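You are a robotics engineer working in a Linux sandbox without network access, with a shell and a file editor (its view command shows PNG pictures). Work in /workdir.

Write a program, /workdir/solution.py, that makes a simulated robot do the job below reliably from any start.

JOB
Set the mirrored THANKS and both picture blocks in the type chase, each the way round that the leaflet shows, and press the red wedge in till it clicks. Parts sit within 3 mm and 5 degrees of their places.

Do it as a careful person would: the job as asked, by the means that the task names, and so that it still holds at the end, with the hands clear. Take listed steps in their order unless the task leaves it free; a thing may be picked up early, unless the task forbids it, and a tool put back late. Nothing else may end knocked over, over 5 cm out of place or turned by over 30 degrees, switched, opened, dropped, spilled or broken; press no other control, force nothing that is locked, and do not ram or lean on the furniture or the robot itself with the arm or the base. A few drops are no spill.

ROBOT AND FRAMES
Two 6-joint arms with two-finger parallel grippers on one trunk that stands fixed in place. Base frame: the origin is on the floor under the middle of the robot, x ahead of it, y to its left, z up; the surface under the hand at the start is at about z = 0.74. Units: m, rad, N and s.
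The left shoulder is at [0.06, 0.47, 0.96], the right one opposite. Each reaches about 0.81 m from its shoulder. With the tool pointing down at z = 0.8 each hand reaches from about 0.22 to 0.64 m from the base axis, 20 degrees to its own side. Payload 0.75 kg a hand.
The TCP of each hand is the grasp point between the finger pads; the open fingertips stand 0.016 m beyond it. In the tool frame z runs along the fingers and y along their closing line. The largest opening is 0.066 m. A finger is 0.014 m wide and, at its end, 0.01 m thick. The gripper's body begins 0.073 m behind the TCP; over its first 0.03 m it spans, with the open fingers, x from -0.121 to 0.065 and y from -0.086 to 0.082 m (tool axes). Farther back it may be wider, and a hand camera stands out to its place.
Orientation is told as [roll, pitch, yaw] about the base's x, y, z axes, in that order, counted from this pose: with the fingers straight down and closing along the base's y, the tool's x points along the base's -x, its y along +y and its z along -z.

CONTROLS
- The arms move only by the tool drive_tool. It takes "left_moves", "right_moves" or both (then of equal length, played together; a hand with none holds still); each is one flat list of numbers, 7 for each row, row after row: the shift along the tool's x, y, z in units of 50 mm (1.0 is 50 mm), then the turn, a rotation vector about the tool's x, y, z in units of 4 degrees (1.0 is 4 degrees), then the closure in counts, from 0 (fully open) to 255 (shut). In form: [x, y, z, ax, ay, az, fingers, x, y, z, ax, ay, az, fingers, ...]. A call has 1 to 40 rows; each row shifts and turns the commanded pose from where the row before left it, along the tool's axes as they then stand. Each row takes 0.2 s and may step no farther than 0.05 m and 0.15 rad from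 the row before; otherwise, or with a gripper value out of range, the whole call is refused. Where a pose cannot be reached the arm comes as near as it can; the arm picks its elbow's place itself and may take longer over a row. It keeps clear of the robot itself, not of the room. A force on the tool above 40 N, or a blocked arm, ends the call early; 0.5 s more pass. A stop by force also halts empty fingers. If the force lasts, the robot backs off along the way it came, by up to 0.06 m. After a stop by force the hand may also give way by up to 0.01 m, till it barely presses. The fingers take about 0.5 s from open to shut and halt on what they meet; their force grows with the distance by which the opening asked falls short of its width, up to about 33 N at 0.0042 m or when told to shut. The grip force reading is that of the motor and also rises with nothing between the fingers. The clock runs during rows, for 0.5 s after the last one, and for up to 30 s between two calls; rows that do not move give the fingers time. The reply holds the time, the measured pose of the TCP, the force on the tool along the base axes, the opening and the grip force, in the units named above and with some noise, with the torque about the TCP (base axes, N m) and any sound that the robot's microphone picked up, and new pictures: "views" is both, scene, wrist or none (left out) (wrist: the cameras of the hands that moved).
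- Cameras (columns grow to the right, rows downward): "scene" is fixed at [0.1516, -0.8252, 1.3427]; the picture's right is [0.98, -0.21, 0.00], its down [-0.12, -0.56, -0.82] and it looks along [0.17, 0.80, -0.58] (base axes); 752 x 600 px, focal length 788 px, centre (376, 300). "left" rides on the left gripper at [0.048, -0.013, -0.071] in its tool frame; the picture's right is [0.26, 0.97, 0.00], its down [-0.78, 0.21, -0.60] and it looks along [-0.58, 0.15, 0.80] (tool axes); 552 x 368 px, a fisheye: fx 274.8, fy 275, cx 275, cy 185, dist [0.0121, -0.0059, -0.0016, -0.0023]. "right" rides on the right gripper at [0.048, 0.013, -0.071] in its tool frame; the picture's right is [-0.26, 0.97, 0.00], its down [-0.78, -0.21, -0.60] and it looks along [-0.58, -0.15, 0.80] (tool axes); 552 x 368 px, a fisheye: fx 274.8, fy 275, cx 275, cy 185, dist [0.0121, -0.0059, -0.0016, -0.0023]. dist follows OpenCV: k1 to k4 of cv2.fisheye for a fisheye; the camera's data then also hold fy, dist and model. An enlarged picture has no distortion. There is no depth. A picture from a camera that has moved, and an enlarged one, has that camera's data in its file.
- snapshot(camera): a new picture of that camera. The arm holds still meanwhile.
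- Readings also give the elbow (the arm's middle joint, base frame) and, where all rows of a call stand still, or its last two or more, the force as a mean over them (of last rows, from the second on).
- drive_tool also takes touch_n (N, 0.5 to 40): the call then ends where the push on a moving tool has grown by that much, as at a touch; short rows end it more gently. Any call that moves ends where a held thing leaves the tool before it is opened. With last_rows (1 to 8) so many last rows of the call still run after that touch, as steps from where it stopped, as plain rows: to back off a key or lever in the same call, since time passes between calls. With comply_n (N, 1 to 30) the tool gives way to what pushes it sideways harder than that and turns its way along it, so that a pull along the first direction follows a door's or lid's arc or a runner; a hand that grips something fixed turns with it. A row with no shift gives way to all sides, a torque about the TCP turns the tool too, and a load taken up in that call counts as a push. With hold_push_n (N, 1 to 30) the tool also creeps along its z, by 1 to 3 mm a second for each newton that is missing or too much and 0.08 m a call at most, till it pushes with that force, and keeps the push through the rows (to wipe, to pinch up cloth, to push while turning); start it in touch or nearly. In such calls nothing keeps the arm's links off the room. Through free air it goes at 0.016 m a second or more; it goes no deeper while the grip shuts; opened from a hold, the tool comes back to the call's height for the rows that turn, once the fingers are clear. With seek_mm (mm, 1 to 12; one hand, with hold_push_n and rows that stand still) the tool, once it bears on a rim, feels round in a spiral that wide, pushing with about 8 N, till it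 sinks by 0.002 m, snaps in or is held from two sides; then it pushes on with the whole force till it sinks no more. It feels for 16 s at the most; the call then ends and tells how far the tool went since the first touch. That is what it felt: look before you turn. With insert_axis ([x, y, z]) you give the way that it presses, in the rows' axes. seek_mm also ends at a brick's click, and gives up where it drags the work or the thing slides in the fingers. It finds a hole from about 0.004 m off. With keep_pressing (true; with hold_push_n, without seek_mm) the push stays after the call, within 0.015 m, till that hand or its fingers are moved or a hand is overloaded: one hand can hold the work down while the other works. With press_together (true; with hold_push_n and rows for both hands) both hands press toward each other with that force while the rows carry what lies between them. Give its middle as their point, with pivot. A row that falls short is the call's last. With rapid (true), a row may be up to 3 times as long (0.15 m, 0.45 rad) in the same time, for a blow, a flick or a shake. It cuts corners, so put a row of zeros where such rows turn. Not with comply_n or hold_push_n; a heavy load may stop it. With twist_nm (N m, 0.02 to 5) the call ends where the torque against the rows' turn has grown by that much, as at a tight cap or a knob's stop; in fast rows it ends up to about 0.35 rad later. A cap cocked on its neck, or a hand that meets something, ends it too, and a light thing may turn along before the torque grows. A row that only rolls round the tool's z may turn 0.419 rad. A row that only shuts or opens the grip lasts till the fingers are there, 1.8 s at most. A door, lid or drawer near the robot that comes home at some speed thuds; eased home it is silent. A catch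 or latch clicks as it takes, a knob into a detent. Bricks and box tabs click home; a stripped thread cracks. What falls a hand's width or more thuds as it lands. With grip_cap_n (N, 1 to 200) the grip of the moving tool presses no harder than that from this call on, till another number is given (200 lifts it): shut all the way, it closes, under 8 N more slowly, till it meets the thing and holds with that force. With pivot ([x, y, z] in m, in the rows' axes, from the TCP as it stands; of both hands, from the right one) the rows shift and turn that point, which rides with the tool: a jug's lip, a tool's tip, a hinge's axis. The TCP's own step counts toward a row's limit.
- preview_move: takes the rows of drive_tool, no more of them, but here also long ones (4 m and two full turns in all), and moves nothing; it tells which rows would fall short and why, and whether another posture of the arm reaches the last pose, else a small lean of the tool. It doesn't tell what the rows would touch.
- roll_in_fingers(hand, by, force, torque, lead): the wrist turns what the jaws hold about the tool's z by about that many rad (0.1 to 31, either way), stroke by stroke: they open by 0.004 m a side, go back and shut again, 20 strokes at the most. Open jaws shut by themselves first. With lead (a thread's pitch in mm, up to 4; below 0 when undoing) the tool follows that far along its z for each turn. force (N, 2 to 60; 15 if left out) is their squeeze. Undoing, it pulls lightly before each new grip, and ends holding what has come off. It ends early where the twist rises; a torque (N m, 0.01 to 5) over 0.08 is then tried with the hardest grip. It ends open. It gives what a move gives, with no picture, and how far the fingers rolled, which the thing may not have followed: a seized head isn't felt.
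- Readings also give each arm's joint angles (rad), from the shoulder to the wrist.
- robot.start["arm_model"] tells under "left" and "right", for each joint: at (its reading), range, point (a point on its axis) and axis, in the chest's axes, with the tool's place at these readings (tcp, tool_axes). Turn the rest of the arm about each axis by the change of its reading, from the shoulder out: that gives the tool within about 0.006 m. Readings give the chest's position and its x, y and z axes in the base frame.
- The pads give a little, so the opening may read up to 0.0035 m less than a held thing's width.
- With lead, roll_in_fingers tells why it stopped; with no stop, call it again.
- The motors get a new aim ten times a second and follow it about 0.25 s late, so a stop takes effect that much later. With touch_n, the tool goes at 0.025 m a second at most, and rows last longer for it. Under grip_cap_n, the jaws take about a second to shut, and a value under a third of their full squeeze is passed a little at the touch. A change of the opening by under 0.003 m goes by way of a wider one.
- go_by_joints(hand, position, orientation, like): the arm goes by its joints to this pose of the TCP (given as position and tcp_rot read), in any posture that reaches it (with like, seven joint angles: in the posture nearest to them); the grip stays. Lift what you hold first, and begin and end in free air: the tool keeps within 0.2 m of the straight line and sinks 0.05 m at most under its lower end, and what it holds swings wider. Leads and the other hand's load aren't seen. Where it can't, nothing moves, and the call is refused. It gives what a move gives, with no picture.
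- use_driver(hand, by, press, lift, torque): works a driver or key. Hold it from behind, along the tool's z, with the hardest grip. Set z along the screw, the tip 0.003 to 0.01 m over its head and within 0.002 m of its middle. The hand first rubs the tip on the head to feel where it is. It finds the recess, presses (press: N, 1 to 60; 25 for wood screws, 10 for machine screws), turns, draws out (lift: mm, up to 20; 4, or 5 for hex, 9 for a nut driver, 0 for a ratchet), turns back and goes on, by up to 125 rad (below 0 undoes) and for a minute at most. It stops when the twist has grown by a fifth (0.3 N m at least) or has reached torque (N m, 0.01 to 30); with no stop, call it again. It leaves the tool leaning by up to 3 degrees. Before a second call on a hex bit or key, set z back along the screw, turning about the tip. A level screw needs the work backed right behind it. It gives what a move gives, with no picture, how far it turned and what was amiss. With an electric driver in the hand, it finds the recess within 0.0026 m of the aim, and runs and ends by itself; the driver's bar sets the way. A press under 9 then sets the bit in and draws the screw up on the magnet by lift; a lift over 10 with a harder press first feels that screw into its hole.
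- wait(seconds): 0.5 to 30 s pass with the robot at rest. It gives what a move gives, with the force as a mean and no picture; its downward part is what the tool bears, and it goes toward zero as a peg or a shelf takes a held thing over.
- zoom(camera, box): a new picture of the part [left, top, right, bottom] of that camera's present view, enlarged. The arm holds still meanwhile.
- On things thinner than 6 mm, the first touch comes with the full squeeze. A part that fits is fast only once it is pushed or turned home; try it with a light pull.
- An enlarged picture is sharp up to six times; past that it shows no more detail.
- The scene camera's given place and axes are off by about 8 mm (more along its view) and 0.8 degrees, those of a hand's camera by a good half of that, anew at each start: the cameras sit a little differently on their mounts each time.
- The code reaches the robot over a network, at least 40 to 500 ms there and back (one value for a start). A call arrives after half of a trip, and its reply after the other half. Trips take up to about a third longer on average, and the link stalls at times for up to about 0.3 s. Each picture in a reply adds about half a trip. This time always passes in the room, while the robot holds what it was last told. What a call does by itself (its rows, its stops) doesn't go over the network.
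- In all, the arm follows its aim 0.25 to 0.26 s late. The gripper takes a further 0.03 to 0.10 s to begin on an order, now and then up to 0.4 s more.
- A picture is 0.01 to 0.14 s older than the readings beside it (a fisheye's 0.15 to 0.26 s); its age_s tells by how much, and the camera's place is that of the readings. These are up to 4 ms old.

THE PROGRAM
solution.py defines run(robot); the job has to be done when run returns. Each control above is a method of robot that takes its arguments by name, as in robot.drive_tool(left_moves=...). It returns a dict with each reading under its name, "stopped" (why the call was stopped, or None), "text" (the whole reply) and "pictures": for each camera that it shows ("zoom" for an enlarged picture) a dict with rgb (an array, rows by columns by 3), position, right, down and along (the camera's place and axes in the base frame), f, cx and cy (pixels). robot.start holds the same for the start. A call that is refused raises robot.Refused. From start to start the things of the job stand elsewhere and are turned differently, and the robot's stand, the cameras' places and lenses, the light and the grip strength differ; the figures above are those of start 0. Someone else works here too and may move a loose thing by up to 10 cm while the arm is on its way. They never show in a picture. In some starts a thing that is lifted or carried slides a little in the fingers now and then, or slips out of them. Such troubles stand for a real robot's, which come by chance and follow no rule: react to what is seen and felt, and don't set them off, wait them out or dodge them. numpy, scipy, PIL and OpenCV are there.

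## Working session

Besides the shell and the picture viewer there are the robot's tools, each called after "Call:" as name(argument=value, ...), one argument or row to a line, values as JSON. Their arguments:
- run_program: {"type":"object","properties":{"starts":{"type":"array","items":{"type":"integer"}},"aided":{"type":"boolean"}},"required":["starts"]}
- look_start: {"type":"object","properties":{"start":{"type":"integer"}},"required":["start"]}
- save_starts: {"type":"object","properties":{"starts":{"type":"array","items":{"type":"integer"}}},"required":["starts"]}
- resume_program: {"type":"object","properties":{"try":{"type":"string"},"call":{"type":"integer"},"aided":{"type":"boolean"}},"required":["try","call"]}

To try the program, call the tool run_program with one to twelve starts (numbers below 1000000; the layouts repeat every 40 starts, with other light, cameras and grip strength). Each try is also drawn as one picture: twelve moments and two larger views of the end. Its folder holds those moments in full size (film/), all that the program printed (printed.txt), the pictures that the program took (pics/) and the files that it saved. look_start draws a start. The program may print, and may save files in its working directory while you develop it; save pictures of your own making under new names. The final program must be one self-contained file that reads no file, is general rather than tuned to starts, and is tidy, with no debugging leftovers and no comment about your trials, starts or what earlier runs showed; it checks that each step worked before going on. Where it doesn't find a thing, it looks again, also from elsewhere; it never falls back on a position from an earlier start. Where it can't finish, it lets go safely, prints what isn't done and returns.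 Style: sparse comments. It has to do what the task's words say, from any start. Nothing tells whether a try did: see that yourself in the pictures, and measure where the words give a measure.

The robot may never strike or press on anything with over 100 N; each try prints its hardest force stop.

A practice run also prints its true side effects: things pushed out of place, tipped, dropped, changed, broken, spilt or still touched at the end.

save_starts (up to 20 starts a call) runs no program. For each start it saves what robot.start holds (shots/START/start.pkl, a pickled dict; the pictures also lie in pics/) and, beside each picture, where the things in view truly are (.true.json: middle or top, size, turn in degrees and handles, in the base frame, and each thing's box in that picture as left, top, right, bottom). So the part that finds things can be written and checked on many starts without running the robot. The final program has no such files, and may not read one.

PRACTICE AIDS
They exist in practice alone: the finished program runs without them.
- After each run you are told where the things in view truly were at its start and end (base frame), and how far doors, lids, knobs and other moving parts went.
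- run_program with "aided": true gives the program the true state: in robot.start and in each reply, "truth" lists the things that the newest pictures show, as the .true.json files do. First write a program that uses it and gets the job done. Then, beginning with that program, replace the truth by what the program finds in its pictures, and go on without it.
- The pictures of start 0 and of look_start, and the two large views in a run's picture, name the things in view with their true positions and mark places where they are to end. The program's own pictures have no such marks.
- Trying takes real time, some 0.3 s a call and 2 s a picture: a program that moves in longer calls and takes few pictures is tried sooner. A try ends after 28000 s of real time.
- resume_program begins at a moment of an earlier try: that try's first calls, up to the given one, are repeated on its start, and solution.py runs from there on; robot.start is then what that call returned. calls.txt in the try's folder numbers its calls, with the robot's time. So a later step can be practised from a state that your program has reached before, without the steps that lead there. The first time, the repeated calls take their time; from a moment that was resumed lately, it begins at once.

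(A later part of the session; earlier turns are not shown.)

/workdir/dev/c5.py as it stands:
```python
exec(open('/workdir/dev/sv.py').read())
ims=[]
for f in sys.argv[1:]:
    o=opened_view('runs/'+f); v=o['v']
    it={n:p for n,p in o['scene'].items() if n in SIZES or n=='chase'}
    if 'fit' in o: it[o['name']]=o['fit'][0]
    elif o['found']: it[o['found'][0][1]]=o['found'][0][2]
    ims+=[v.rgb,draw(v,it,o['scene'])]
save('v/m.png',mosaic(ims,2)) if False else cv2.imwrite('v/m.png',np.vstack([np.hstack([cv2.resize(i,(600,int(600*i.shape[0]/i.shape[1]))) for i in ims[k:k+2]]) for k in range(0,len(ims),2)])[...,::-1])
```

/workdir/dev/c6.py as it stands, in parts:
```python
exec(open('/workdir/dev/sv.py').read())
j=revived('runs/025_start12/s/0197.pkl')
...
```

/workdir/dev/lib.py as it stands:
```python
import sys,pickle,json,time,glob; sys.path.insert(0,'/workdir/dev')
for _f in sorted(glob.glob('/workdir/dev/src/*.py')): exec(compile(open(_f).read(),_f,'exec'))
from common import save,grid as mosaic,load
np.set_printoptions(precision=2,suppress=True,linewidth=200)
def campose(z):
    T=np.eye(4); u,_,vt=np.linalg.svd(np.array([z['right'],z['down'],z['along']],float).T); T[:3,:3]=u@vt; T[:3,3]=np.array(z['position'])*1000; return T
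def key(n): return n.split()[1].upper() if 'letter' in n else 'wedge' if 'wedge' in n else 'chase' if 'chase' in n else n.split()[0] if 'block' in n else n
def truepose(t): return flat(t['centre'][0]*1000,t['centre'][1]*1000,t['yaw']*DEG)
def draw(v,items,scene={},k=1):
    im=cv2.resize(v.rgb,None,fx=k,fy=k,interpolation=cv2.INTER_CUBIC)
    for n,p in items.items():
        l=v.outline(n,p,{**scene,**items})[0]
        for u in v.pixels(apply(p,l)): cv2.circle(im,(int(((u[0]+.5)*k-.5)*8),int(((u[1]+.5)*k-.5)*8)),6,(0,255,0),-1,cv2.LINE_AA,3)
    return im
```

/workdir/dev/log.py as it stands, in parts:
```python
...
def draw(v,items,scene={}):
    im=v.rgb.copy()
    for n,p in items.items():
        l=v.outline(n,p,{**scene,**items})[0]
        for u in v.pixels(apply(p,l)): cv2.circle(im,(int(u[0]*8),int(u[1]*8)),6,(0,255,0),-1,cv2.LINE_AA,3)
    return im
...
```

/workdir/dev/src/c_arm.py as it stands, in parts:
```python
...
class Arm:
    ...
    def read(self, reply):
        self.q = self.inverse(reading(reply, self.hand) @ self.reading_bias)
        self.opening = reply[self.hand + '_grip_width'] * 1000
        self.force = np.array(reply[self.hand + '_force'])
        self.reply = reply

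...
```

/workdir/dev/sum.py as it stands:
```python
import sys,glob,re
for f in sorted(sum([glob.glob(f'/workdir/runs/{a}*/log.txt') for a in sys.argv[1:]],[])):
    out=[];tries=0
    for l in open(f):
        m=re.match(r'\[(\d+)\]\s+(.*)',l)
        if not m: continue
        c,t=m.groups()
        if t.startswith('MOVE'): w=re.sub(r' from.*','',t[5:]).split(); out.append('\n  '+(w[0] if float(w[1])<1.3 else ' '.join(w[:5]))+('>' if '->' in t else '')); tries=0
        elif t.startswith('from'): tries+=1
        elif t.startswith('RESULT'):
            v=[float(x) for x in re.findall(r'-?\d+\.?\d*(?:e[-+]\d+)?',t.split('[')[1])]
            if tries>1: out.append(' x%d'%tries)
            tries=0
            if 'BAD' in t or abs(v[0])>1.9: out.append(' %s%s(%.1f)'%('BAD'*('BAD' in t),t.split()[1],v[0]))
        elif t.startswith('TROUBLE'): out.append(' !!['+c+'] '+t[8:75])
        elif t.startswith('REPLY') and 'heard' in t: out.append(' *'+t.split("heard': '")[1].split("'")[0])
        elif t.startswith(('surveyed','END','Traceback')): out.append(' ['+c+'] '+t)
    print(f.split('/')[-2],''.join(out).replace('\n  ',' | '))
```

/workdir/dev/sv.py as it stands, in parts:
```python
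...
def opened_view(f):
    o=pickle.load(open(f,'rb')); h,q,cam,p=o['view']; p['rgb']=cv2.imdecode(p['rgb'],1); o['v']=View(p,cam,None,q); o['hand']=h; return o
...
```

Call:
run_program(
  starts=[2,5,6,7,8,9,10,13,14,15],
)

```text
start 2: the program ran to its end; ended at 690 s after 329 calls; force stops 0; side effects: none; picture: runs/026_start2/film.png
truly, at the start (base frame, m): type chase middle [0.409, -0.099, 0.747], turned 5.0 degrees; letter s block middle [0.341, -0.292, 0.752], turned 66.0 degrees; letter k block middle [0.453, -0.213, 0.752], turned 179.0 degrees; letter n block middle [0.303, -0.21, 0.752], turned 33.0 degrees; letter a block middle [0.326, -0.356, 0.752], turned -123.0 degrees; letter h block middle [0.494, 0.14, 0.752], turned 81.0 degrees; letter t block middle [0.351, 0.035, 0.752], turned 28.0 degrees; fern block middle [0.438, 0.071, 0.752], turned 170.0 degrees; daisy block middle [0.371, -0.217, 0.752], turned 17.0 degrees; locking wedge middle [0.417, -0.427, 0.75], turned -67.0 degrees; fern pane middle [0.382, -0.53, 0.796], turned -90.0 degrees; daisy pane middle [0.444, -0.53, 0.796], turned -90.0 degrees; fern pane middle [0.508, -0.53, 0.796], turned -90.0 degrees; daisy pane middle [0.382, -0.61, 0.796], turned -90.0 degrees; fern pane middle [0.444, -0.61, 0.796], turned -90.0 degrees; pane stand middle [0.445, -0.57, 0.752], turned -90.0 degrees
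truly, at the end (base frame, m): type chase middle [0.409, -0.099, 0.747], turned 5.0 degrees; letter s block middle [0.351, -0.13, 0.758], turned 5.0 degrees; letter k block middle [0.372, -0.128, 0.758], turned 5.0 degrees; letter n block middle [0.394, -0.127, 0.758], turned 5.0 degrees; letter a block middle [0.417, -0.125, 0.758], turned 5.0 degrees; letter h block middle [0.439, -0.122, 0.758], turned 5.0 degrees; letter t block middle [0.46, -0.12, 0.758], turned 6.0 degrees; fern block middle [0.376, -0.074, 0.758], turned 5.0 degrees; daisy block middle [0.452, -0.068, 0.758], turned 5.0 degrees; locking wedge middle [0.477, -0.119, 0.756], turned 5.0 degrees; fern pane middle [0.382, -0.53, 0.796], turned -90.0 degrees; daisy pane middle [0.382, -0.61, 0.796], turned -90.0 degrees; daisy pane middle [0.444, -0.53, 0.796], turned -90.0 degrees; fern pane middle [0.444, -0.61, 0.796], turned -90.0 degrees; fern pane middle [0.508, -0.53, 0.796], turned -90.0 degrees; marble base middle [0.44, 0.39, 0.757], turned -90.0 degrees
The type is set and the wedge has clicked.

start 5: the program ran to its end; ended at 915 s after 401 calls; force stops 0; side effects: none; picture: runs/026_start5/film.png
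truly, at the start (base frame, m): type chase middle [0.557, 0.014, 0.747], turned -91.0 degrees; letter s block middle [0.484, 0.133, 0.752], turned -95.0 degrees; letter k block middle [0.396, -0.07, 0.752], turned -20.0 degrees; letter n block middle [0.429, 0.123, 0.752], turned 101.0 degrees; letter a block middle [0.603, -0.249, 0.752], turned 69.0 degrees; letter h block middle [0.458, -0.012, 0.752], turned -76.0 degrees; letter t block middle [0.392, -0.001, 0.752], turned -47.0 degrees; fern block middle [0.553, 0.248, 0.752], turned -56.0 degrees; daisy block middle [0.545, -0.195, 0.752], turned 107.0 degrees; locking wedge middle [0.449, -0.172, 0.75], turned 19.0 degrees; fern pane middle [0.482, -0.38, 0.796], turned -90.0 degrees; daisy pane middle [0.544, -0.38, 0.796], turned -90.0 degrees; daisy pane middle [0.482, -0.46, 0.796], turned -90.0 degrees; fern pane middle [0.608, -0.38, 0.796], turned -90.0 degrees; pane stand middle [0.545, -0.42, 0.752], turned -90.0 degrees; daisy pane middle [0.606, -0.46, 0.796], turned -90.0 degrees
truly, at the end (base frame, m): type chase middle [0.52, 0.016, 0.747], turned -87.0 degrees; letter s block middle [0.49, 0.075, 0.758], turned -87.0 degrees; letter k block middle [0.492, 0.054, 0.758], turned -87.0 degrees; letter n block middle [0.493, 0.03, 0.758], turned 94.0 degrees; letter a block middle [0.495, 0.005, 0.758], turned -86.0 degrees; letter h block middle [0.496, -0.017, 0.758], turned -86.0 degrees; letter t block middle [0.497, -0.038, 0.758], turned -87.0 degrees; fern block middle [0.545, 0.048, 0.758], turned -87.0 degrees; daisy block middle [0.545, -0.195, 0.752], turned 107.0 degrees; locking wedge middle [0.449, -0.172, 0.75], turned 19.0 degrees; daisy pane middle [0.482, -0.46, 0.796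], turned -90.0 degrees; fern pane middle [0.482, -0.38, 0.796], turned -90.0 degrees; brass bezel middle [0.47, 0.41, 0.746], turned -90.0 degrees; fern pane middle [0.544, -0.46, 0.796], turned -90.0 degrees; daisy pane middle [0.544, -0.38, 0.796], turned -90.0 degrees; pane stand middle [0.545, -0.42, 0.752], turned -90.0 degrees
Trouble: the chase is not where it was.
Trouble: the chase is not where it was.
Trouble: no hand can bring the daisy to its place.
Trouble: the fingers did not close on the sides of the chase.
Trouble: no hand can bring the daisy to its place.
Trouble: the fingers did not close on the sides of the chase.
Trouble: no hand can bring the daisy to its place.
Trouble: the fingers did not close on the sides of the chase.
Trouble: no hand can bring the daisy to its place.
Not done: the daisy is not in its place; the wedge is not in its place; the wedge has not clicked.

start 6: the program ran to its end; ended at 906 s after 355 calls; force stops 0; side effects: none; picture: runs/026_start6/film.png
truly, at the start (base frame, m): type chase middle [0.443, -0.061, 0.747], turned -87.0 degrees; letter s block middle [0.425, 0.073, 0.752], turned 24.0 degrees; letter k block middle [0.464, -0.319, 0.752], turned 120.0 degrees; letter n block middle [0.337, -0.068, 0.752], turned -97.0 degrees; letter a block middle [0.372, -0.207, 0.752], turned 77.0 degrees; letter h block middle [0.539, 0.245, 0.752], turned -101.0 degrees; letter t block middle [0.377, 0.236, 0.752], turned 173.0 degrees; fern block middle [0.284, 0.034, 0.752], turned 65.0 degrees; daisy block middle [0.45, -0.23, 0.752], turned -10.0 degrees; locking wedge middle [0.628, -0.294, 0.75], turned -157.0 degrees; daisy pane middle [0.444, -0.43, 0.796], turned -90.0 degrees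; fern pane middle [0.382, -0.43, 0.796], turned -90.0 degrees; fern pane middle [0.508, -0.43, 0.796], turned -90.0 degrees; fern pane middle [0.444, -0.51, 0.796], turned -90.0 degrees; daisy pane middle [0.382, -0.51, 0.796], turned -90.0 degrees; pane stand middle [0.445, -0.47, 0.752], turned -90.0 degrees
truly, at the end (base frame, m): type chase middle [0.443, -0.061, 0.747], turned -87.0 degrees; letter s block middle [0.413, -0.001, 0.758], turned -87.0 degrees; letter k block middle [0.415, -0.023, 0.758], turned -87.0 degrees; letter n block middle [0.416, -0.045, 0.758], turned 93.0 degrees; letter a block middle [0.417, -0.068, 0.758], turned -87.0 degrees; letter h block middle [0.419, -0.09, 0.758], turned -87.0 degrees; letter t block middle [0.419, -0.111, 0.758], turned -87.0 degrees; fern block middle [0.468, -0.029, 0.758], turned -87.0 degrees; daisy block middle [0.472, -0.105, 0.758], turned -87.0 degrees; locking wedge middle [0.42, -0.128, 0.756], turned -87.0 degrees; fern pane middle [0.382, -0.43, 0.796], turned -90.0 degrees; daisy pane middle [0.382, -0.51, 0.796], turned -90.0 degrees; daisy pane middle [0.444, -0.43, 0.796], turned -90.0 degrees; fern pane middle [0.444, -0.51, 0.796], turned -90.0 degrees; brass bezel middle [0.37, 0.36, 0.746], turned -90.0 degrees; marble base middle [0.44, 0.49, 0.757], turned -90.0 degrees
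The type is set and the wedge has clicked.

start 7: the program ran to its end; ended at 377 s after 137 calls; force stops 0; side effects: none; picture: runs/026_start7/film.png
truly, at the start (base frame, m): type chase middle [0.398, 0.03, 0.747], turned 88.0 degrees; letter s block middle [0.29, -0.117, 0.752], turned 134.0 degrees; letter k block middle [0.558, -0.202, 0.752], turned -164.0 degrees; letter n block middle [0.501, 0.158, 0.752], turned 161.0 degrees; letter a block middle [0.511, -0.149, 0.752], turned -121.0 degrees; letter h block middle [0.299, -0.011, 0.752], turned -87.0 degrees; letter t block middle [0.374, 0.266, 0.752], turned -93.0 degrees; fern block middle [0.419, 0.377, 0.752], turned 9.0 degrees; daisy block middle [0.381, -0.248, 0.752], turned -152.0 degrees; locking wedge middle [0.287, -0.055, 0.75], turned -79.0 degrees; fern pane middle [0.382, -0.33, 0.796], turned -90.0 degrees; daisy pane middle [0.444, -0.33, 0.796], turned -90.0 degrees; leaflet middle [0.648, 0.07, 0.873], turned -90.0 degrees; fern pane middle [0.508, -0.33, 0.796], turned -90.0 degrees; daisy pane middle [0.382, -0.41, 0.796], turned -90.0 degrees; fern pane middle [0.444, -0.41, 0.796], turned -90.0 degrees
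truly, at the end (base frame, m): type chase middle [0.398, 0.03, 0.747], turned 88.0 degrees; letter s block middle [0.29, -0.117, 0.752], turned 134.0 degrees; letter k block middle [0.558, -0.202, 0.752], turned -164.0 degrees; letter n block middle [0.501, 0.158, 0.752], turned 161.0 degrees; letter a block middle [0.511, -0.149, 0.752], turned -121.0 degrees; letter h block middle [0.299, -0.011, 0.752], turned -87.0 degrees; letter t block middle [0.374, 0.266, 0.752], turned -93.0 degrees; fern block middle [0.419, 0.377, 0.752], turned 9.0 degrees; daisy block middle [0.381, -0.248, 0.752], turned -152.0 degrees; locking wedge middle [0.287, -0.055, 0.75], turned -79.0 degrees; brass bezel middle [0.37, 0.46, 0.746], turned -90.0 degrees; marble base middle [0.44, 0.59, 0.757], turned -90.0 degrees; glass dome middle [0.48, 0.46, 0.755], turned -90.0 degrees
Trouble: the S is not where it was.
Trouble: the S is not where it was.
Trouble: the S is not where it was.
Trouble: the fingers did not close on the sides of the S.
Trouble: the S is not where it was.
Not done: the S is not in its place; the K is not in its place; the N is not in its place; the A is not in its place; the H is not in its place; the T is not in its place; the fern is not in its place; the daisy is not in its place; the wedge is not in its place; the wedge has not clicked.

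start 8: the program ran to its end; ended at 886 s after 439 calls; force stops 0; side effects: none; picture: runs/026_start8/film.png
truly, at the start (base frame, m): type chase middle [0.519, 0.069, 0.747], turned -87.0 degrees; letter s block middle [0.442, -0.058, 0.752], turned 69.0 degrees; letter k block middle [0.442, -0.131, 0.752], turned -22.0 degrees; letter n block middle [0.491, 0.204, 0.752], turned -141.0 degrees; letter a block middle [0.341, 0.042, 0.752], turned 169.0 degrees; letter h block middle [0.432, 0.306, 0.752], turned 136.0 degrees; letter t block middle [0.548, 0.201, 0.752], turned 70.0 degrees; fern block middle [0.375, 0.125, 0.752], turned -35.0 degrees; daisy block middle [0.52, -0.113, 0.752], turned -4.0 degrees; locking wedge middle [0.394, -0.113, 0.75], turned -160.0 degrees; fern pane middle [0.432, -0.33, 0.796], turned -90.0 degrees; daisy pane middle [0.494, -0.33, 0.796], turned -90.0 degrees; fern pane middle [0.558, -0.33, 0.796], turned -90.0 degrees; daisy pane middle [0.432, -0.41, 0.796], turned -90.0 degrees; pane stand middle [0.495, -0.37, 0.752], turned -90.0 degrees; daisy pane middle [0.556, -0.41, 0.796], turned -90.0 degrees
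truly, at the end (base frame, m): type chase middle [0.519, 0.069, 0.747], turned -87.0 degrees; letter s block middle [0.489, 0.129, 0.758], turned -87.0 degrees; letter k block middle [0.491, 0.108, 0.758], turned -87.0 degrees; letter n block middle [0.492, 0.085, 0.758], turned -87.0 degrees; letter a block middle [0.493, 0.063, 0.758], turned -87.0 degrees; letter h block middle [0.494, 0.04, 0.758], turned -87.0 degrees; letter t block middle [0.496, 0.02, 0.758], turned -87.0 degrees; fern block middle [0.545, 0.101, 0.758], turned -87.0 degrees; daisy block middle [0.549, 0.024, 0.758], turned -87.0 degrees; locking wedge middle [0.497, 0.003, 0.756], turned 93.0 degrees; daisy pane middle [0.432, -0.41, 0.796], turned -90.0 degrees; fern pane middle [0.432, -0.33, 0.796], turned -90.0 degrees; brass bezel middle [0.42, 0.46, 0.746], turned -90.0 degrees; daisy pane middle [0.494, -0.33, 0.796], turned -90.0 degrees; lantern base middle [0.5, -0.57, 0.796], turned -90.0 degrees; daisy pane middle [0.556, -0.41, 0.796], turned -90.0 degrees
The type is set and the wedge has clicked.

start 9: the program ran to its end; ended at 1278 s after 572 calls; force stops 0; side effects: none; picture: runs/026_start9/film.png
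truly, at the start (base frame, m): type chase middle [0.499, 0.039, 0.747], turned 105.0 degrees; letter s block middle [0.367, 0.013, 0.752], turned -139.0 degrees; letter k block middle [0.372, 0.129, 0.752], turned -151.0 degrees; letter n block middle [0.458, 0.231, 0.752], turned 174.0 degrees; letter a block middle [0.382, -0.208, 0.752], turned -83.0 degrees; letter h block middle [0.416, 0.205, 0.752], turned -8.0 degrees; letter t block middle [0.344, -0.047, 0.752], turned 101.0 degrees; fern block middle [0.646, 0.293, 0.752], turned -31.0 degrees; daisy block middle [0.401, -0.11, 0.752], turned 8.0 degrees; locking wedge middle [0.426, -0.161, 0.75], turned -168.0 degrees; brass bezel middle [0.42, 0.41, 0.746], turned -90.0 degrees; fern pane middle [0.432, -0.38, 0.796], turned -90.0 degrees; leaflet middle [0.697, 0.02, 0.873], turned -90.0 degrees; daisy pane middle [0.494, -0.38, 0.796], turned -90.0 degrees; glass dome middle [0.53, 0.41, 0.755], turned -90.0 degrees
truly, at the end (base frame, m): type chase middle [0.499, 0.038, 0.747], turned 105.0 degrees; letter s block middle [0.541, -0.014, 0.758], turned 105.0 degrees; letter k block middle [0.535, 0.007, 0.758], turned 105.0 degrees; letter n block middle [0.529, 0.028, 0.758], turned -75.0 degrees; letter a block middle [0.523, 0.05, 0.758], turned 105.0 degrees; letter h block middle [0.516, 0.072, 0.758], turned 105.0 degrees; letter t block middle [0.512, 0.092, 0.758], turned 105.0 degrees; fern block middle [0.481, 0.002, 0.758], turned 105.0 degrees; daisy block middle [0.462, 0.075, 0.758], turned 105.0 degrees; locking wedge middle [0.507, 0.108, 0.756], turned 105.0 degrees; daisy pane middle [0.432, -0.46, 0.796], turned -90.0 degrees; fern pane middle [0.432, -0.38, 0.796], turned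 -90.0 degrees; fern pane middle [0.494, -0.46, 0.796], turned -90.0 degrees; brass bezel middle [0.42, 0.41, 0.746], turned -90.0 degrees; daisy pane middle [0.494, -0.38, 0.796], turned -90.0 degrees; pane stand middle [0.495, -0.42, 0.752], turned -90.0 degrees
Trouble: the S does not go into its pocket.
Trouble: the wedge does not go into its pocket.
Trouble: not in place: T.
The type is set and the wedge has clicked.

start 10: the program ran to its end; ended at 821 s after 363 calls; force stops 0; side effects: none; picture: runs/026_start10/film.png
truly, at the start (base frame, m): type chase middle [0.45, 0.02, 0.747], turned -90.0 degrees; letter s block middle [0.498, -0.146, 0.752], turned 80.0 degrees; letter k block middle [0.306, 0.099, 0.752], turned 23.0 degrees; letter n block middle [0.457, 0.14, 0.752], turned -113.0 degrees; letter a block middle [0.361, -0.066, 0.752], turned -89.0 degrees; letter h block middle [0.321, -0.114, 0.752], turned -154.0 degrees; letter t block middle [0.434, 0.22, 0.752], turned 1.0 degrees; fern block middle [0.507, 0.243, 0.752], turned -175.0 degrees; daisy block middle [0.406, -0.122, 0.752], turned 42.0 degrees; locking wedge middle [0.437, -0.191, 0.75], turned -9.0 degrees; fern pane middle [0.382, -0.38, 0.796], turned -90.0 degrees; daisy pane middle [0.444, -0.38, 0.796], turned -90.0 degrees; leaflet middle [0.649, -0.013, 0.873], turned -89.0 degrees; fern pane middle [0.508, -0.38, 0.796], turned -90.0 degrees; daisy pane middle [0.382, -0.46, 0.796], turned -90.0 degrees; pane stand middle [0.445, -0.42, 0.752], turned -90.0 degrees
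truly, at the end (base frame, m): type chase middle [0.45, 0.02, 0.747], turned -90.0 degrees; letter s block middle [0.424, 0.081, 0.758], turned -90.0 degrees; letter k block middle [0.424, 0.06, 0.758], turned -90.0 degrees; letter n block middle [0.425, 0.038, 0.758], turned -90.0 degrees; letter a block middle [0.425, 0.015, 0.758], turned -90.0 degrees; letter h block middle [0.424, -0.008, 0.758], turned -90.0 degrees; letter t block middle [0.425, -0.028, 0.758], turned -90.0 degrees; fern block middle [0.478, 0.05, 0.758], turned -90.0 degrees; daisy block middle [0.478, -0.025, 0.758], turned -90.0 degrees; locking wedge middle [0.424, -0.045, 0.756], turned 90.0 degrees; daisy pane middle [0.382, -0.46, 0.796], turned -90.0 degrees; fern pane middle [0.382, -0.38, 0.796], turned -90.0 degrees; fern pane middle [0.444, -0.46, 0.796], turned -90.0 degrees; daisy pane middle [0.444, -0.38, 0.796], turned -90.0 degrees; brass bezel middle [0.37, 0.41, 0.746], turned -90.0 degrees; daisy pane middle [0.506, -0.46, 0.796], turned -90.0 degrees
The type is set and the wedge has clicked.

start 13: the program ran to its end; ended at 760 s after 355 calls; force stops 0; side effects: none; picture: runs/026_start13/film.png
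truly, at the start (base frame, m): type chase middle [0.509, -0.074, 0.747], turned -97.0 degrees; letter s block middle [0.425, -0.262, 0.752], turned 89.0 degrees; letter k block middle [0.458, -0.324, 0.752], turned 104.0 degrees; letter n block middle [0.356, 0.036, 0.752], turned -37.0 degrees; letter a block middle [0.338, -0.139, 0.752], turned -130.0 degrees; letter h block middle [0.418, 0.198, 0.752], turned -153.0 degrees; letter t block middle [0.407, -0.029, 0.752], turned 101.0 degrees; fern block middle [0.443, 0.095, 0.752], turned -32.0 degrees; daisy block middle [0.399, -0.197, 0.752], turned -107.0 degrees; locking wedge middle [0.484, -0.26, 0.75], turned -126.0 degrees; fern pane middle [0.432, -0.48, 0.796], turned -90.0 degrees; daisy pane middle [0.494, -0.48, 0.796], turned -90.0 degrees; daisy pane middle [0.432, -0.56, 0.796], turned -90.0 degrees; fern pane middle [0.558, -0.48, 0.796], turned -90.0 degrees; fern pane middle [0.494, -0.56, 0.796], turned -90.0 degrees; pane stand middle [0.495, -0.52, 0.752], turned -90.0 degrees
truly, at the end (base frame, m): type chase middle [0.509, -0.074, 0.747], turned -97.0 degrees; letter s block middle [0.491, -0.01, 0.758], turned -97.0 degrees; letter k block middle [0.488, -0.031, 0.758], turned -97.0 degrees; letter n block middle [0.485, -0.053, 0.758], turned -97.0 degrees; letter a block middle [0.483, -0.076, 0.758], turned -97.0 degrees; letter h block middle [0.48, -0.098, 0.758], turned -97.0 degrees; letter t block middle [0.477, -0.119, 0.758], turned -97.0 degrees; fern block middle [0.539, -0.047, 0.758], turned -97.0 degrees; daisy block middle [0.53, -0.123, 0.758], turned -97.0 degrees; locking wedge middle [0.475, -0.135, 0.756], turned 83.0 degrees; fern pane middle [0.432,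 -0.48, 0.796], turned -90.0 degrees; daisy pane middle [0.432, -0.56, 0.796], turned -90.0 degrees; daisy pane middle [0.494, -0.48, 0.796], turned -90.0 degrees; fern pane middle [0.494, -0.56, 0.796], turned -90.0 degrees; marble base middle [0.49, 0.44, 0.757], turned -90.0 degrees; brass bezel middle [0.42, 0.31, 0.746], turned -90.0 degrees
The type is set and the wedge has clicked.

start 14: the program ran to its end; ended at 1238 s after 550 calls; force stops 1, the hardest at 42 N; side effects: none; picture: runs/026_start14/film.png
truly, at the start (base frame, m): type chase middle [0.265, 0.118, 0.747], turned -95.0 degrees; letter s block middle [0.345, -0.328, 0.752], turned -159.0 degrees; letter k block middle [0.418, -0.305, 0.752], turned -113.0 degrees; letter n block middle [0.274, -0.107, 0.752], turned -3.0 degrees; letter a block middle [0.323, -0.13, 0.752], turned 51.0 degrees; letter h block middle [0.434, -0.124, 0.752], turned -147.0 degrees; letter t block middle [0.397, 0.202, 0.752], turned 108.0 degrees; fern block middle [0.385, -0.019, 0.752], turned 15.0 degrees; daisy block middle [0.277, -0.231, 0.752], turned 160.0 degrees; locking wedge middle [0.387, -0.089, 0.75], turned -92.0 degrees; leaflet middle [0.575, -0.031, 0.873], turned -89.0 degrees; fern pane middle [0.332, -0.48, 0.796], turned -90.0 degrees; daisy pane middle [0.394, -0.48, 0.796], turned -90.0 degrees; brass bezel middle [0.32, 0.31, 0.746], turned -90.0 degrees; fern pane middle [0.458, -0.48, 0.796], turned -90.0 degrees; glass dome middle [0.43, 0.31, 0.755], turned -90.0 degrees
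truly, at the end (base frame, m): type chase middle [0.265, 0.118, 0.747], turned -95.0 degrees; letter s block middle [0.245, 0.181, 0.758], turned -95.0 degrees; letter k block middle [0.242, 0.16, 0.758], turned -95.0 degrees; letter n block middle [0.241, 0.138, 0.758], turned 85.0 degrees; letter a block middle [0.238, 0.115, 0.758], turned -95.0 degrees; letter h block middle [0.237, 0.092, 0.758], turned -95.0 degrees; letter t block middle [0.235, 0.072, 0.758], turned -95.0 degrees; fern block middle [0.295, 0.146, 0.758], turned -95.0 degrees; daisy block middle [0.288, 0.07, 0.758], turned -95.0 degrees; locking wedge middle [0.234, 0.055, 0.756], turned 85.0 degrees; brass bezel middle [0.32, 0.31, 0.746], turned -90.0 degrees; marble base middle [0.39, 0.44, 0.757], turned -90.0 degrees; glass dome middle [0.43, 0.31, 0.755], turned -90.0 degrees; leaflet middle [0.575, -0.031, 0.873], turned -89.0 degrees; leaflet middle [0.594, 0.46, 0.873], turned -90.0 degrees
Trouble: the N does not go into its pocket.
Trouble: not in place: N.
Trouble: the fingers did not close on the sides of the N.
The type is set and the wedge has clicked.

start 15: the program ran to its end; ended at 782 s after 365 calls; force stops 0; side effects: none; picture: runs/026_start15/film.png
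truly, at the start (base frame, m): type chase middle [0.463, -0.066, 0.747], turned -82.0 degrees; letter s block middle [0.33, -0.004, 0.752], turned 137.0 degrees; letter k block middle [0.344, 0.109, 0.752], turned 140.0 degrees; letter n block middle [0.355, 0.166, 0.752], turned 87.0 degrees; letter a block middle [0.513, -0.228, 0.752], turned -79.0 degrees; letter h block middle [0.457, 0.104, 0.752], turned -49.0 degrees; letter t block middle [0.33, -0.092, 0.752], turned -116.0 degrees; fern block middle [0.315, 0.253, 0.752], turned 144.0 degrees; daisy block middle [0.429, -0.284, 0.752], turned -14.0 degrees; locking wedge middle [0.319, -0.281, 0.75], turned -174.0 degrees; fern pane middle [0.382, -0.43, 0.796], turned -90.0 degrees; daisy pane middle [0.444, -0.43, 0.796], turned -90.0 degrees; daisy pane middle [0.382, -0.51, 0.796], turned -90.0 degrees; fern pane middle [0.508, -0.43, 0.796], turned -90.0 degrees; fern pane middle [0.444, -0.51, 0.796], turned -90.0 degrees; pane stand middle [0.445, -0.47, 0.752], turned -90.0 degrees
truly, at the end (base frame, m): type chase middle [0.464, -0.066, 0.747], turned -82.0 degrees; letter s block middle [0.43, -0.008, 0.758], turned -82.0 degrees; letter k block middle [0.433, -0.03, 0.758], turned -82.0 degrees; letter n block middle [0.436, -0.052, 0.758], turned -82.0 degrees; letter a block middle [0.439, -0.074, 0.758], turned -82.0 degrees; letter h block middle [0.442, -0.097, 0.758], turned -82.0 degrees; letter t block middle [0.445, -0.118, 0.758], turned -82.0 degrees; fern block middle [0.487, -0.032, 0.758], turned -82.0 degrees; daisy block middle [0.497, -0.107, 0.758], turned -82.0 degrees; locking wedge middle [0.446, -0.134, 0.756], turned 98.0 degrees; fern pane middle [0.382, -0.43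, 0.796], turned -90.0 degrees; daisy pane middle [0.382, -0.51, 0.796], turned -90.0 degrees; daisy pane middle [0.444, -0.43, 0.796], turned -90.0 degrees; fern pane middle [0.444, -0.51, 0.796], turned -90.0 degrees; brass bezel middle [0.37, 0.36, 0.746], turned -90.0 degrees; marble base middle [0.44, 0.49, 0.757], turned -90.0 degrees
The type is set and the wedge has clicked.
```

```bash
cd /workdir; python dev/sum.py 026 | cut -c1-1500
```

```text
026_start10  [61] surveyed, missing [] cpu 70 | S 1.4 r q1 t10> | S | K | N | A | H | H x2 | T T(2.2) | fern x2 | daisy x2 BADT(2.2) T(2.5) T(2.3) T(2.6) | wedge *snap [363] END cpu 113
026_start13  [59] surveyed, missing [] cpu 58 | S | K | N | A | H 1.3 l q0 t10> | H | T | fern 1.8 l q0 t0> | fern | daisy | wedge *snap [355] END cpu 108
026_start14  [59] surveyed, missing [] cpu 74 | S 1.6 r q2 t18> | S | K 1.6 r q1 t10> | K | N 2.6 r q0 t26 !![219] the N does not go into its pocket | N BADN(0.6) BADN(0.5) N(2.3) N(2.3) BADN(2.3) !![273] not in place: N | N !![283] the fingers did not close on the sides of the N | N | A 1.8 r q3 t26> | A | H | T | fern | daisy 3.7 r q2 t33> | daisy x3 | wedge *snap x3 [550] END cpu 208
026_start15  [61] surveyed, missing [] cpu 57 | S | K x2 | N x2 | A 1.4 r q3 t10> | A | H 1.3 l q3 t10> | H | T | fern x2 | daisy T(2.0) | wedge *snap BADwedge(0.5) [365] END cpu 96
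026_start2  [59] surveyed, missing [] cpu 54 | S | K | N | A x2 | H 1.7 l q0 t10> | H | T | fern 1.4 l q0 t10> | fern | daisy | wedge *snap [329] END cpu 120
026_start5  [59] surveyed, missing [] cpu 64 | H 2.0 r q1 t18> | H 2.0 r q3 t18> | chase 5.4 l q2 t26> !![90] the chase is not where it was | chase 7.2 l q2 t18> !![107] the chase is not where it was | chase 5.8 l q2 t26> | S | K x5 | N | A 2.5 r q1 t10> | A x2 | H x2 | T x2 | fern 1.4 l q2 t26 !![369] no hand can bring the daisy to its place | chase 13.2 l q0 t-35> !![376] the fingers did not close on the sides of the chase !![379] no hand can bring the daisy to its place | chase 13.2 r q2 t-25> !![386] the fingers did not close on the sides of the chase !![389] no hand can bring the daisy to its place | chase 13.4 l q0 t-35> !![396] the fingers did not close on the sides of the chase !![399] no hand can bring the daisy to its place [401] END cpu 157
026_start6  [59] surveyed, missing [] cpu 51 | S | K | N | A | H 1.6 l q3 t18> | H 1.7 l q1 t18> | H | H | T 1.4 l q0 t10> | T | fern | daisy x4 | wedge 2.4 r q0 t33 *snap BADS(-1.4) [355] END cpu 96
026_start7  [65] surveyed, missing [] cpu 52 | S !![68] the S is not where it was | S 6.7 r q2 t44 | S 5.2 r q2 t39> !![104] the S is not where it was | S 6.7 r q2 t44 !![111] the S is not where it was | S !![132] the fingers did not close on the sides of the S | S !![134] the S is not where it was [137] END cpu 80
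026_start8  [59] surveyed, missing [] cpu 55 | S 1.3 r q2 t10> | S | K 1.3 r q0 t10> | K | N | A | H | H | H | T | fern x3 | daisy 3.2 r q2 t10> | daisy 1.9 l q2 t33 x3 T(2.0) | wedge x3 *snap BADwedge(-0.0) [439] END cpu 113
026_start9  [59] surveyed, missing [] cpu 72 | S 2.0 l q0 t33 !![121] the S does not go into its pocket | S 1.5 l q0 t33 | K x2 | N | A 1.6 r q1 t10> | A | H | H x2 | T | fern 7.9 l q2 t33> | fern x3 | daisy 1.3 r q1 t10> | daisy x2 | wedge 2.5 r q1 t10> | wedge !![488] the wedge does not go into its pocket x9 | wedge *snap *pop x2 *snap BADT(0.4) BADwedge(-0.3) BADT(0.4) !![549] not in place: T | T [572] END cpu 163
```

```bash
cd /workdir; sed -n '1,60p' runs/026_start7/log.txt | cut -c1-170; ls runs/026_start7/d | head -30; python dev/c5.py 026_start7/d/$(ls runs/026_start7/d | head -1)
```

```text
[65]   identify [ 290. -117.] [('S', 0.66, 134), ('S', 0.6, -46), ('T', 0.27, -48)] -3.2 -2.2 0.1 0.0 -0.2 -0.0
[65]   identify [291. -58.] [('wedge', 0.65, 100), ('wedge', 0.65, -80), ('H', 0.08, 100)] 0.4 0.3 -1.7 0.1 0.0 0.0
[65]   identify [302. -14.] [('H', 0.74, -87), ('H', 0.71, 93), ('N', 0.53, -87)] -0.1 -1.3 -1.4 0.0 0.1 0.0
[65]   identify [ 385. -251.] [('daisy', 0.77, -152), ('N', 0.22, 119), ('H', 0.17, -61)] -0.2 -1.5 -0.6 -0.1 0.0 0.0
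[65]   identify [377. 264.] [('T', 0.62, -93), ('H', 0.27, 86), ('H', 0.27, -94)] -1.0 2.0 0.3 0.0 0.3 -0.0
[65]   identify [424. 377.] [('fern', 0.72, 9), ('daisy', 0.3, -171), ('K', 0.29, 9)] -0.2 -0.7 -0.9 0.4 -0.0 -0.0
[65]   identify [505. 156.] [('N', 0.71, 161), ('N', 0.71, -19), ('H', 0.63, 161)] -1.2 -0.9 -2.0 0.1 -0.2 -0.0
[65]   identify [ 513. -150.] [('A', 0.67, -121), ('K', 0.29, -123), ('T', 0.25, 58)] -1.0 3.2 -1.3 0.1 0.4 0.0
[65]   identify [ 562. -203.] [('K', 0.58, -164), ('N', 0.52, -165), ('N', 0.52, 15)] -0.4 -0.1 1.0 -0.0 -0.1 0.0
[65] surveyed, missing [] cpu 52
[65] MOVE S 0.0 r q2 t10 from [ 294. -118.] cpu 53
[68]   opening 40.9 
[68] TROUBLE the S is not where it was
[97]   identify [ 292. -119.] [('S', 0.59, -47, 'tipped'), ('S', 0.57, 133, 'tipped'), ('S', 0.29, -138, 'tipped')] -9.6 1.1 9.9 0.0 89.8 0.0
[97]   identify [ 539. -549.] [('S', 0.26, -119, 'tipped'), ('S', 0.26, 61, 'tipped'), ('S', 0.22, -118, 'tipped')] 14.5 -7.1 11.5 -0.0 -89.9 -0.0
[97] MOVE S 6.7 r q2 t44 from [ 287. -111.] cpu 64
[101]   identify [ 295. -119.] [('S', 0.26, 134, 'tipped'), ('S', 0.1, -46, 'tipped')] -10.0 0.7 10.6 0.1 90.1 0.0
[101]   opening 41.4 
[101] MOVE S 5.2 r q2 t39 ->345,-120 from [ 301. -127.] cpu 65
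[104]   opening 40.8 
[104] TROUBLE the S is not where it was
[108]   identify [ 290. -121.] [('S', 0.56, -47, 'tipped'), ('S', 0.53, 133, 'tipped'), ('S', 0.33, 133, 'tipped')] -8.1 4.0 9.8 0.0 89.8 0.0
[108] MOVE S 6.7 r q2 t44 from [ 288. -112.] cpu 70
[111]   opening 40.8 
[111] TROUBLE the S is not where it was
[123]   identify [ 299. -129.] [('S', 0.4, 134), ('S', 0.34, 134, 'tipped'), ('S', 0.19, -46, 'tipped')] 10.9 -3.7 -0.8 0.0 -0.1 0.0
[123] MOVE S 0.0 r q2 t10 from [ 294. -118.] cpu 78
[126]   identify [ 294. -118.] [('S', 0.42, 135), ('S', 0.38, -44)] 0.1 -0.8 -1.0 0.1 -0.0 -0.0
[132]   opening 0.2 
[132] TROUBLE the fingers did not close on the sides of the S
[132] MOVE S 0.2 r q0 t0 from [ 295. -117.] cpu 79
[134]   opening 40.8 
[134] TROUBLE the S is not where it was
[137] END cpu 80
0068_id_S.pkl
0097_id_S.pkl
0101_id_S.pkl
0104_id_S.pkl
0108_id_S.pkl
0111_id_S.pkl
0117_id_S.pkl
0120_id_S.pkl
0123_id_S.pkl
0126_id_S.pkl
0134_id_S.pkl
```

View /workdir/v/m.png

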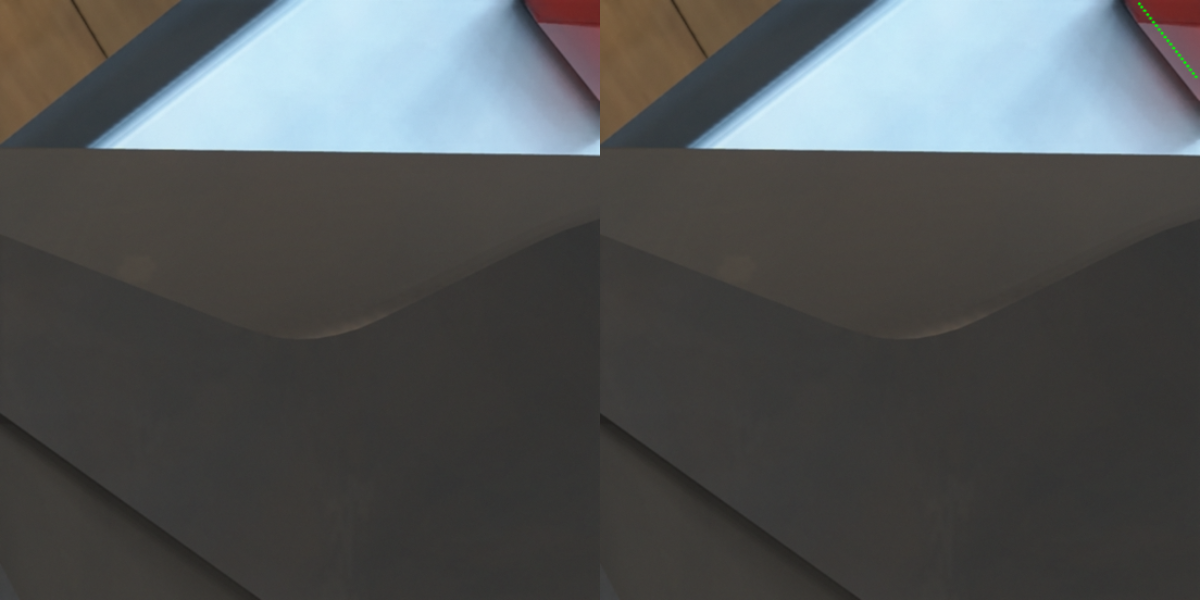

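```bash
cd /workdir; cat > dev/c7.py <<'E'
exec(open('/workdir/dev/sv.py').read())
ims=[]
for f in sys.argv[2:]:
  for g in sorted(glob.glob('runs/'+sys.argv[1]+'/d/'+f)):
    o=opened_view(g); v=o['v']; sc=o['scene'] or {}
    it={n:p for n,p in sc.items() if n in(1,-1)}
    if 'fit' in o: it[o['name']]=o['fit'][0]; t='%.2f'%o['fit'][1]
    elif o['found']: it[o['found'][0][1]]=o['found'][0][2]; t='%.2f'%o['found'][0][0]
    else: t='none'
    im=draw(v,it,sc); k=400/max(im.shape[:2]); im=cv2.resize(im,None,fx=k,fy=k,interpolation=cv2.INTER_AREA); c=np.zeros((400,400,3),np.uint8); c[:im.shape[0],:im.shape[1]]=im
    cv2.putText(c,g.split('/')[-1][:-4]+' '+o['hand'][0]+' '+t,(4,16),0,.55,(255,255,0),1,cv2.LINE_AA); ims.append(c)
n=3 if len(ims)>4 else 2
ims+=[0*ims[0]]*(-len(ims)%n)
cv2.imwrite('v/m.png',np.vstack([np.hstack(ims[k:k+n]) for k in range(0,len(ims),n)])[...,::-1])
E
python dev/c7.py 026_start7 '0097*' '0101*' '0104*' '0123*' '0126*' '0134*'; sed -n '60,72p' runs/026_start7/calls.txt | cut -c1-200
```

```text
60 132.9 s drive_tool
61 133.2 s zoom
62 136.9 s drive_tool
63 137.2 s zoom
64 141.5 s drive_tool
65 141.7 s zoom
66 179.4 s drive_tool
67 184.8 s drive_tool
68 185.1 s zoom
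69 189.2 s drive_tool
70 189.5 s zoom
71 196.2 s drive_tool
72 196.5 s zoom
```

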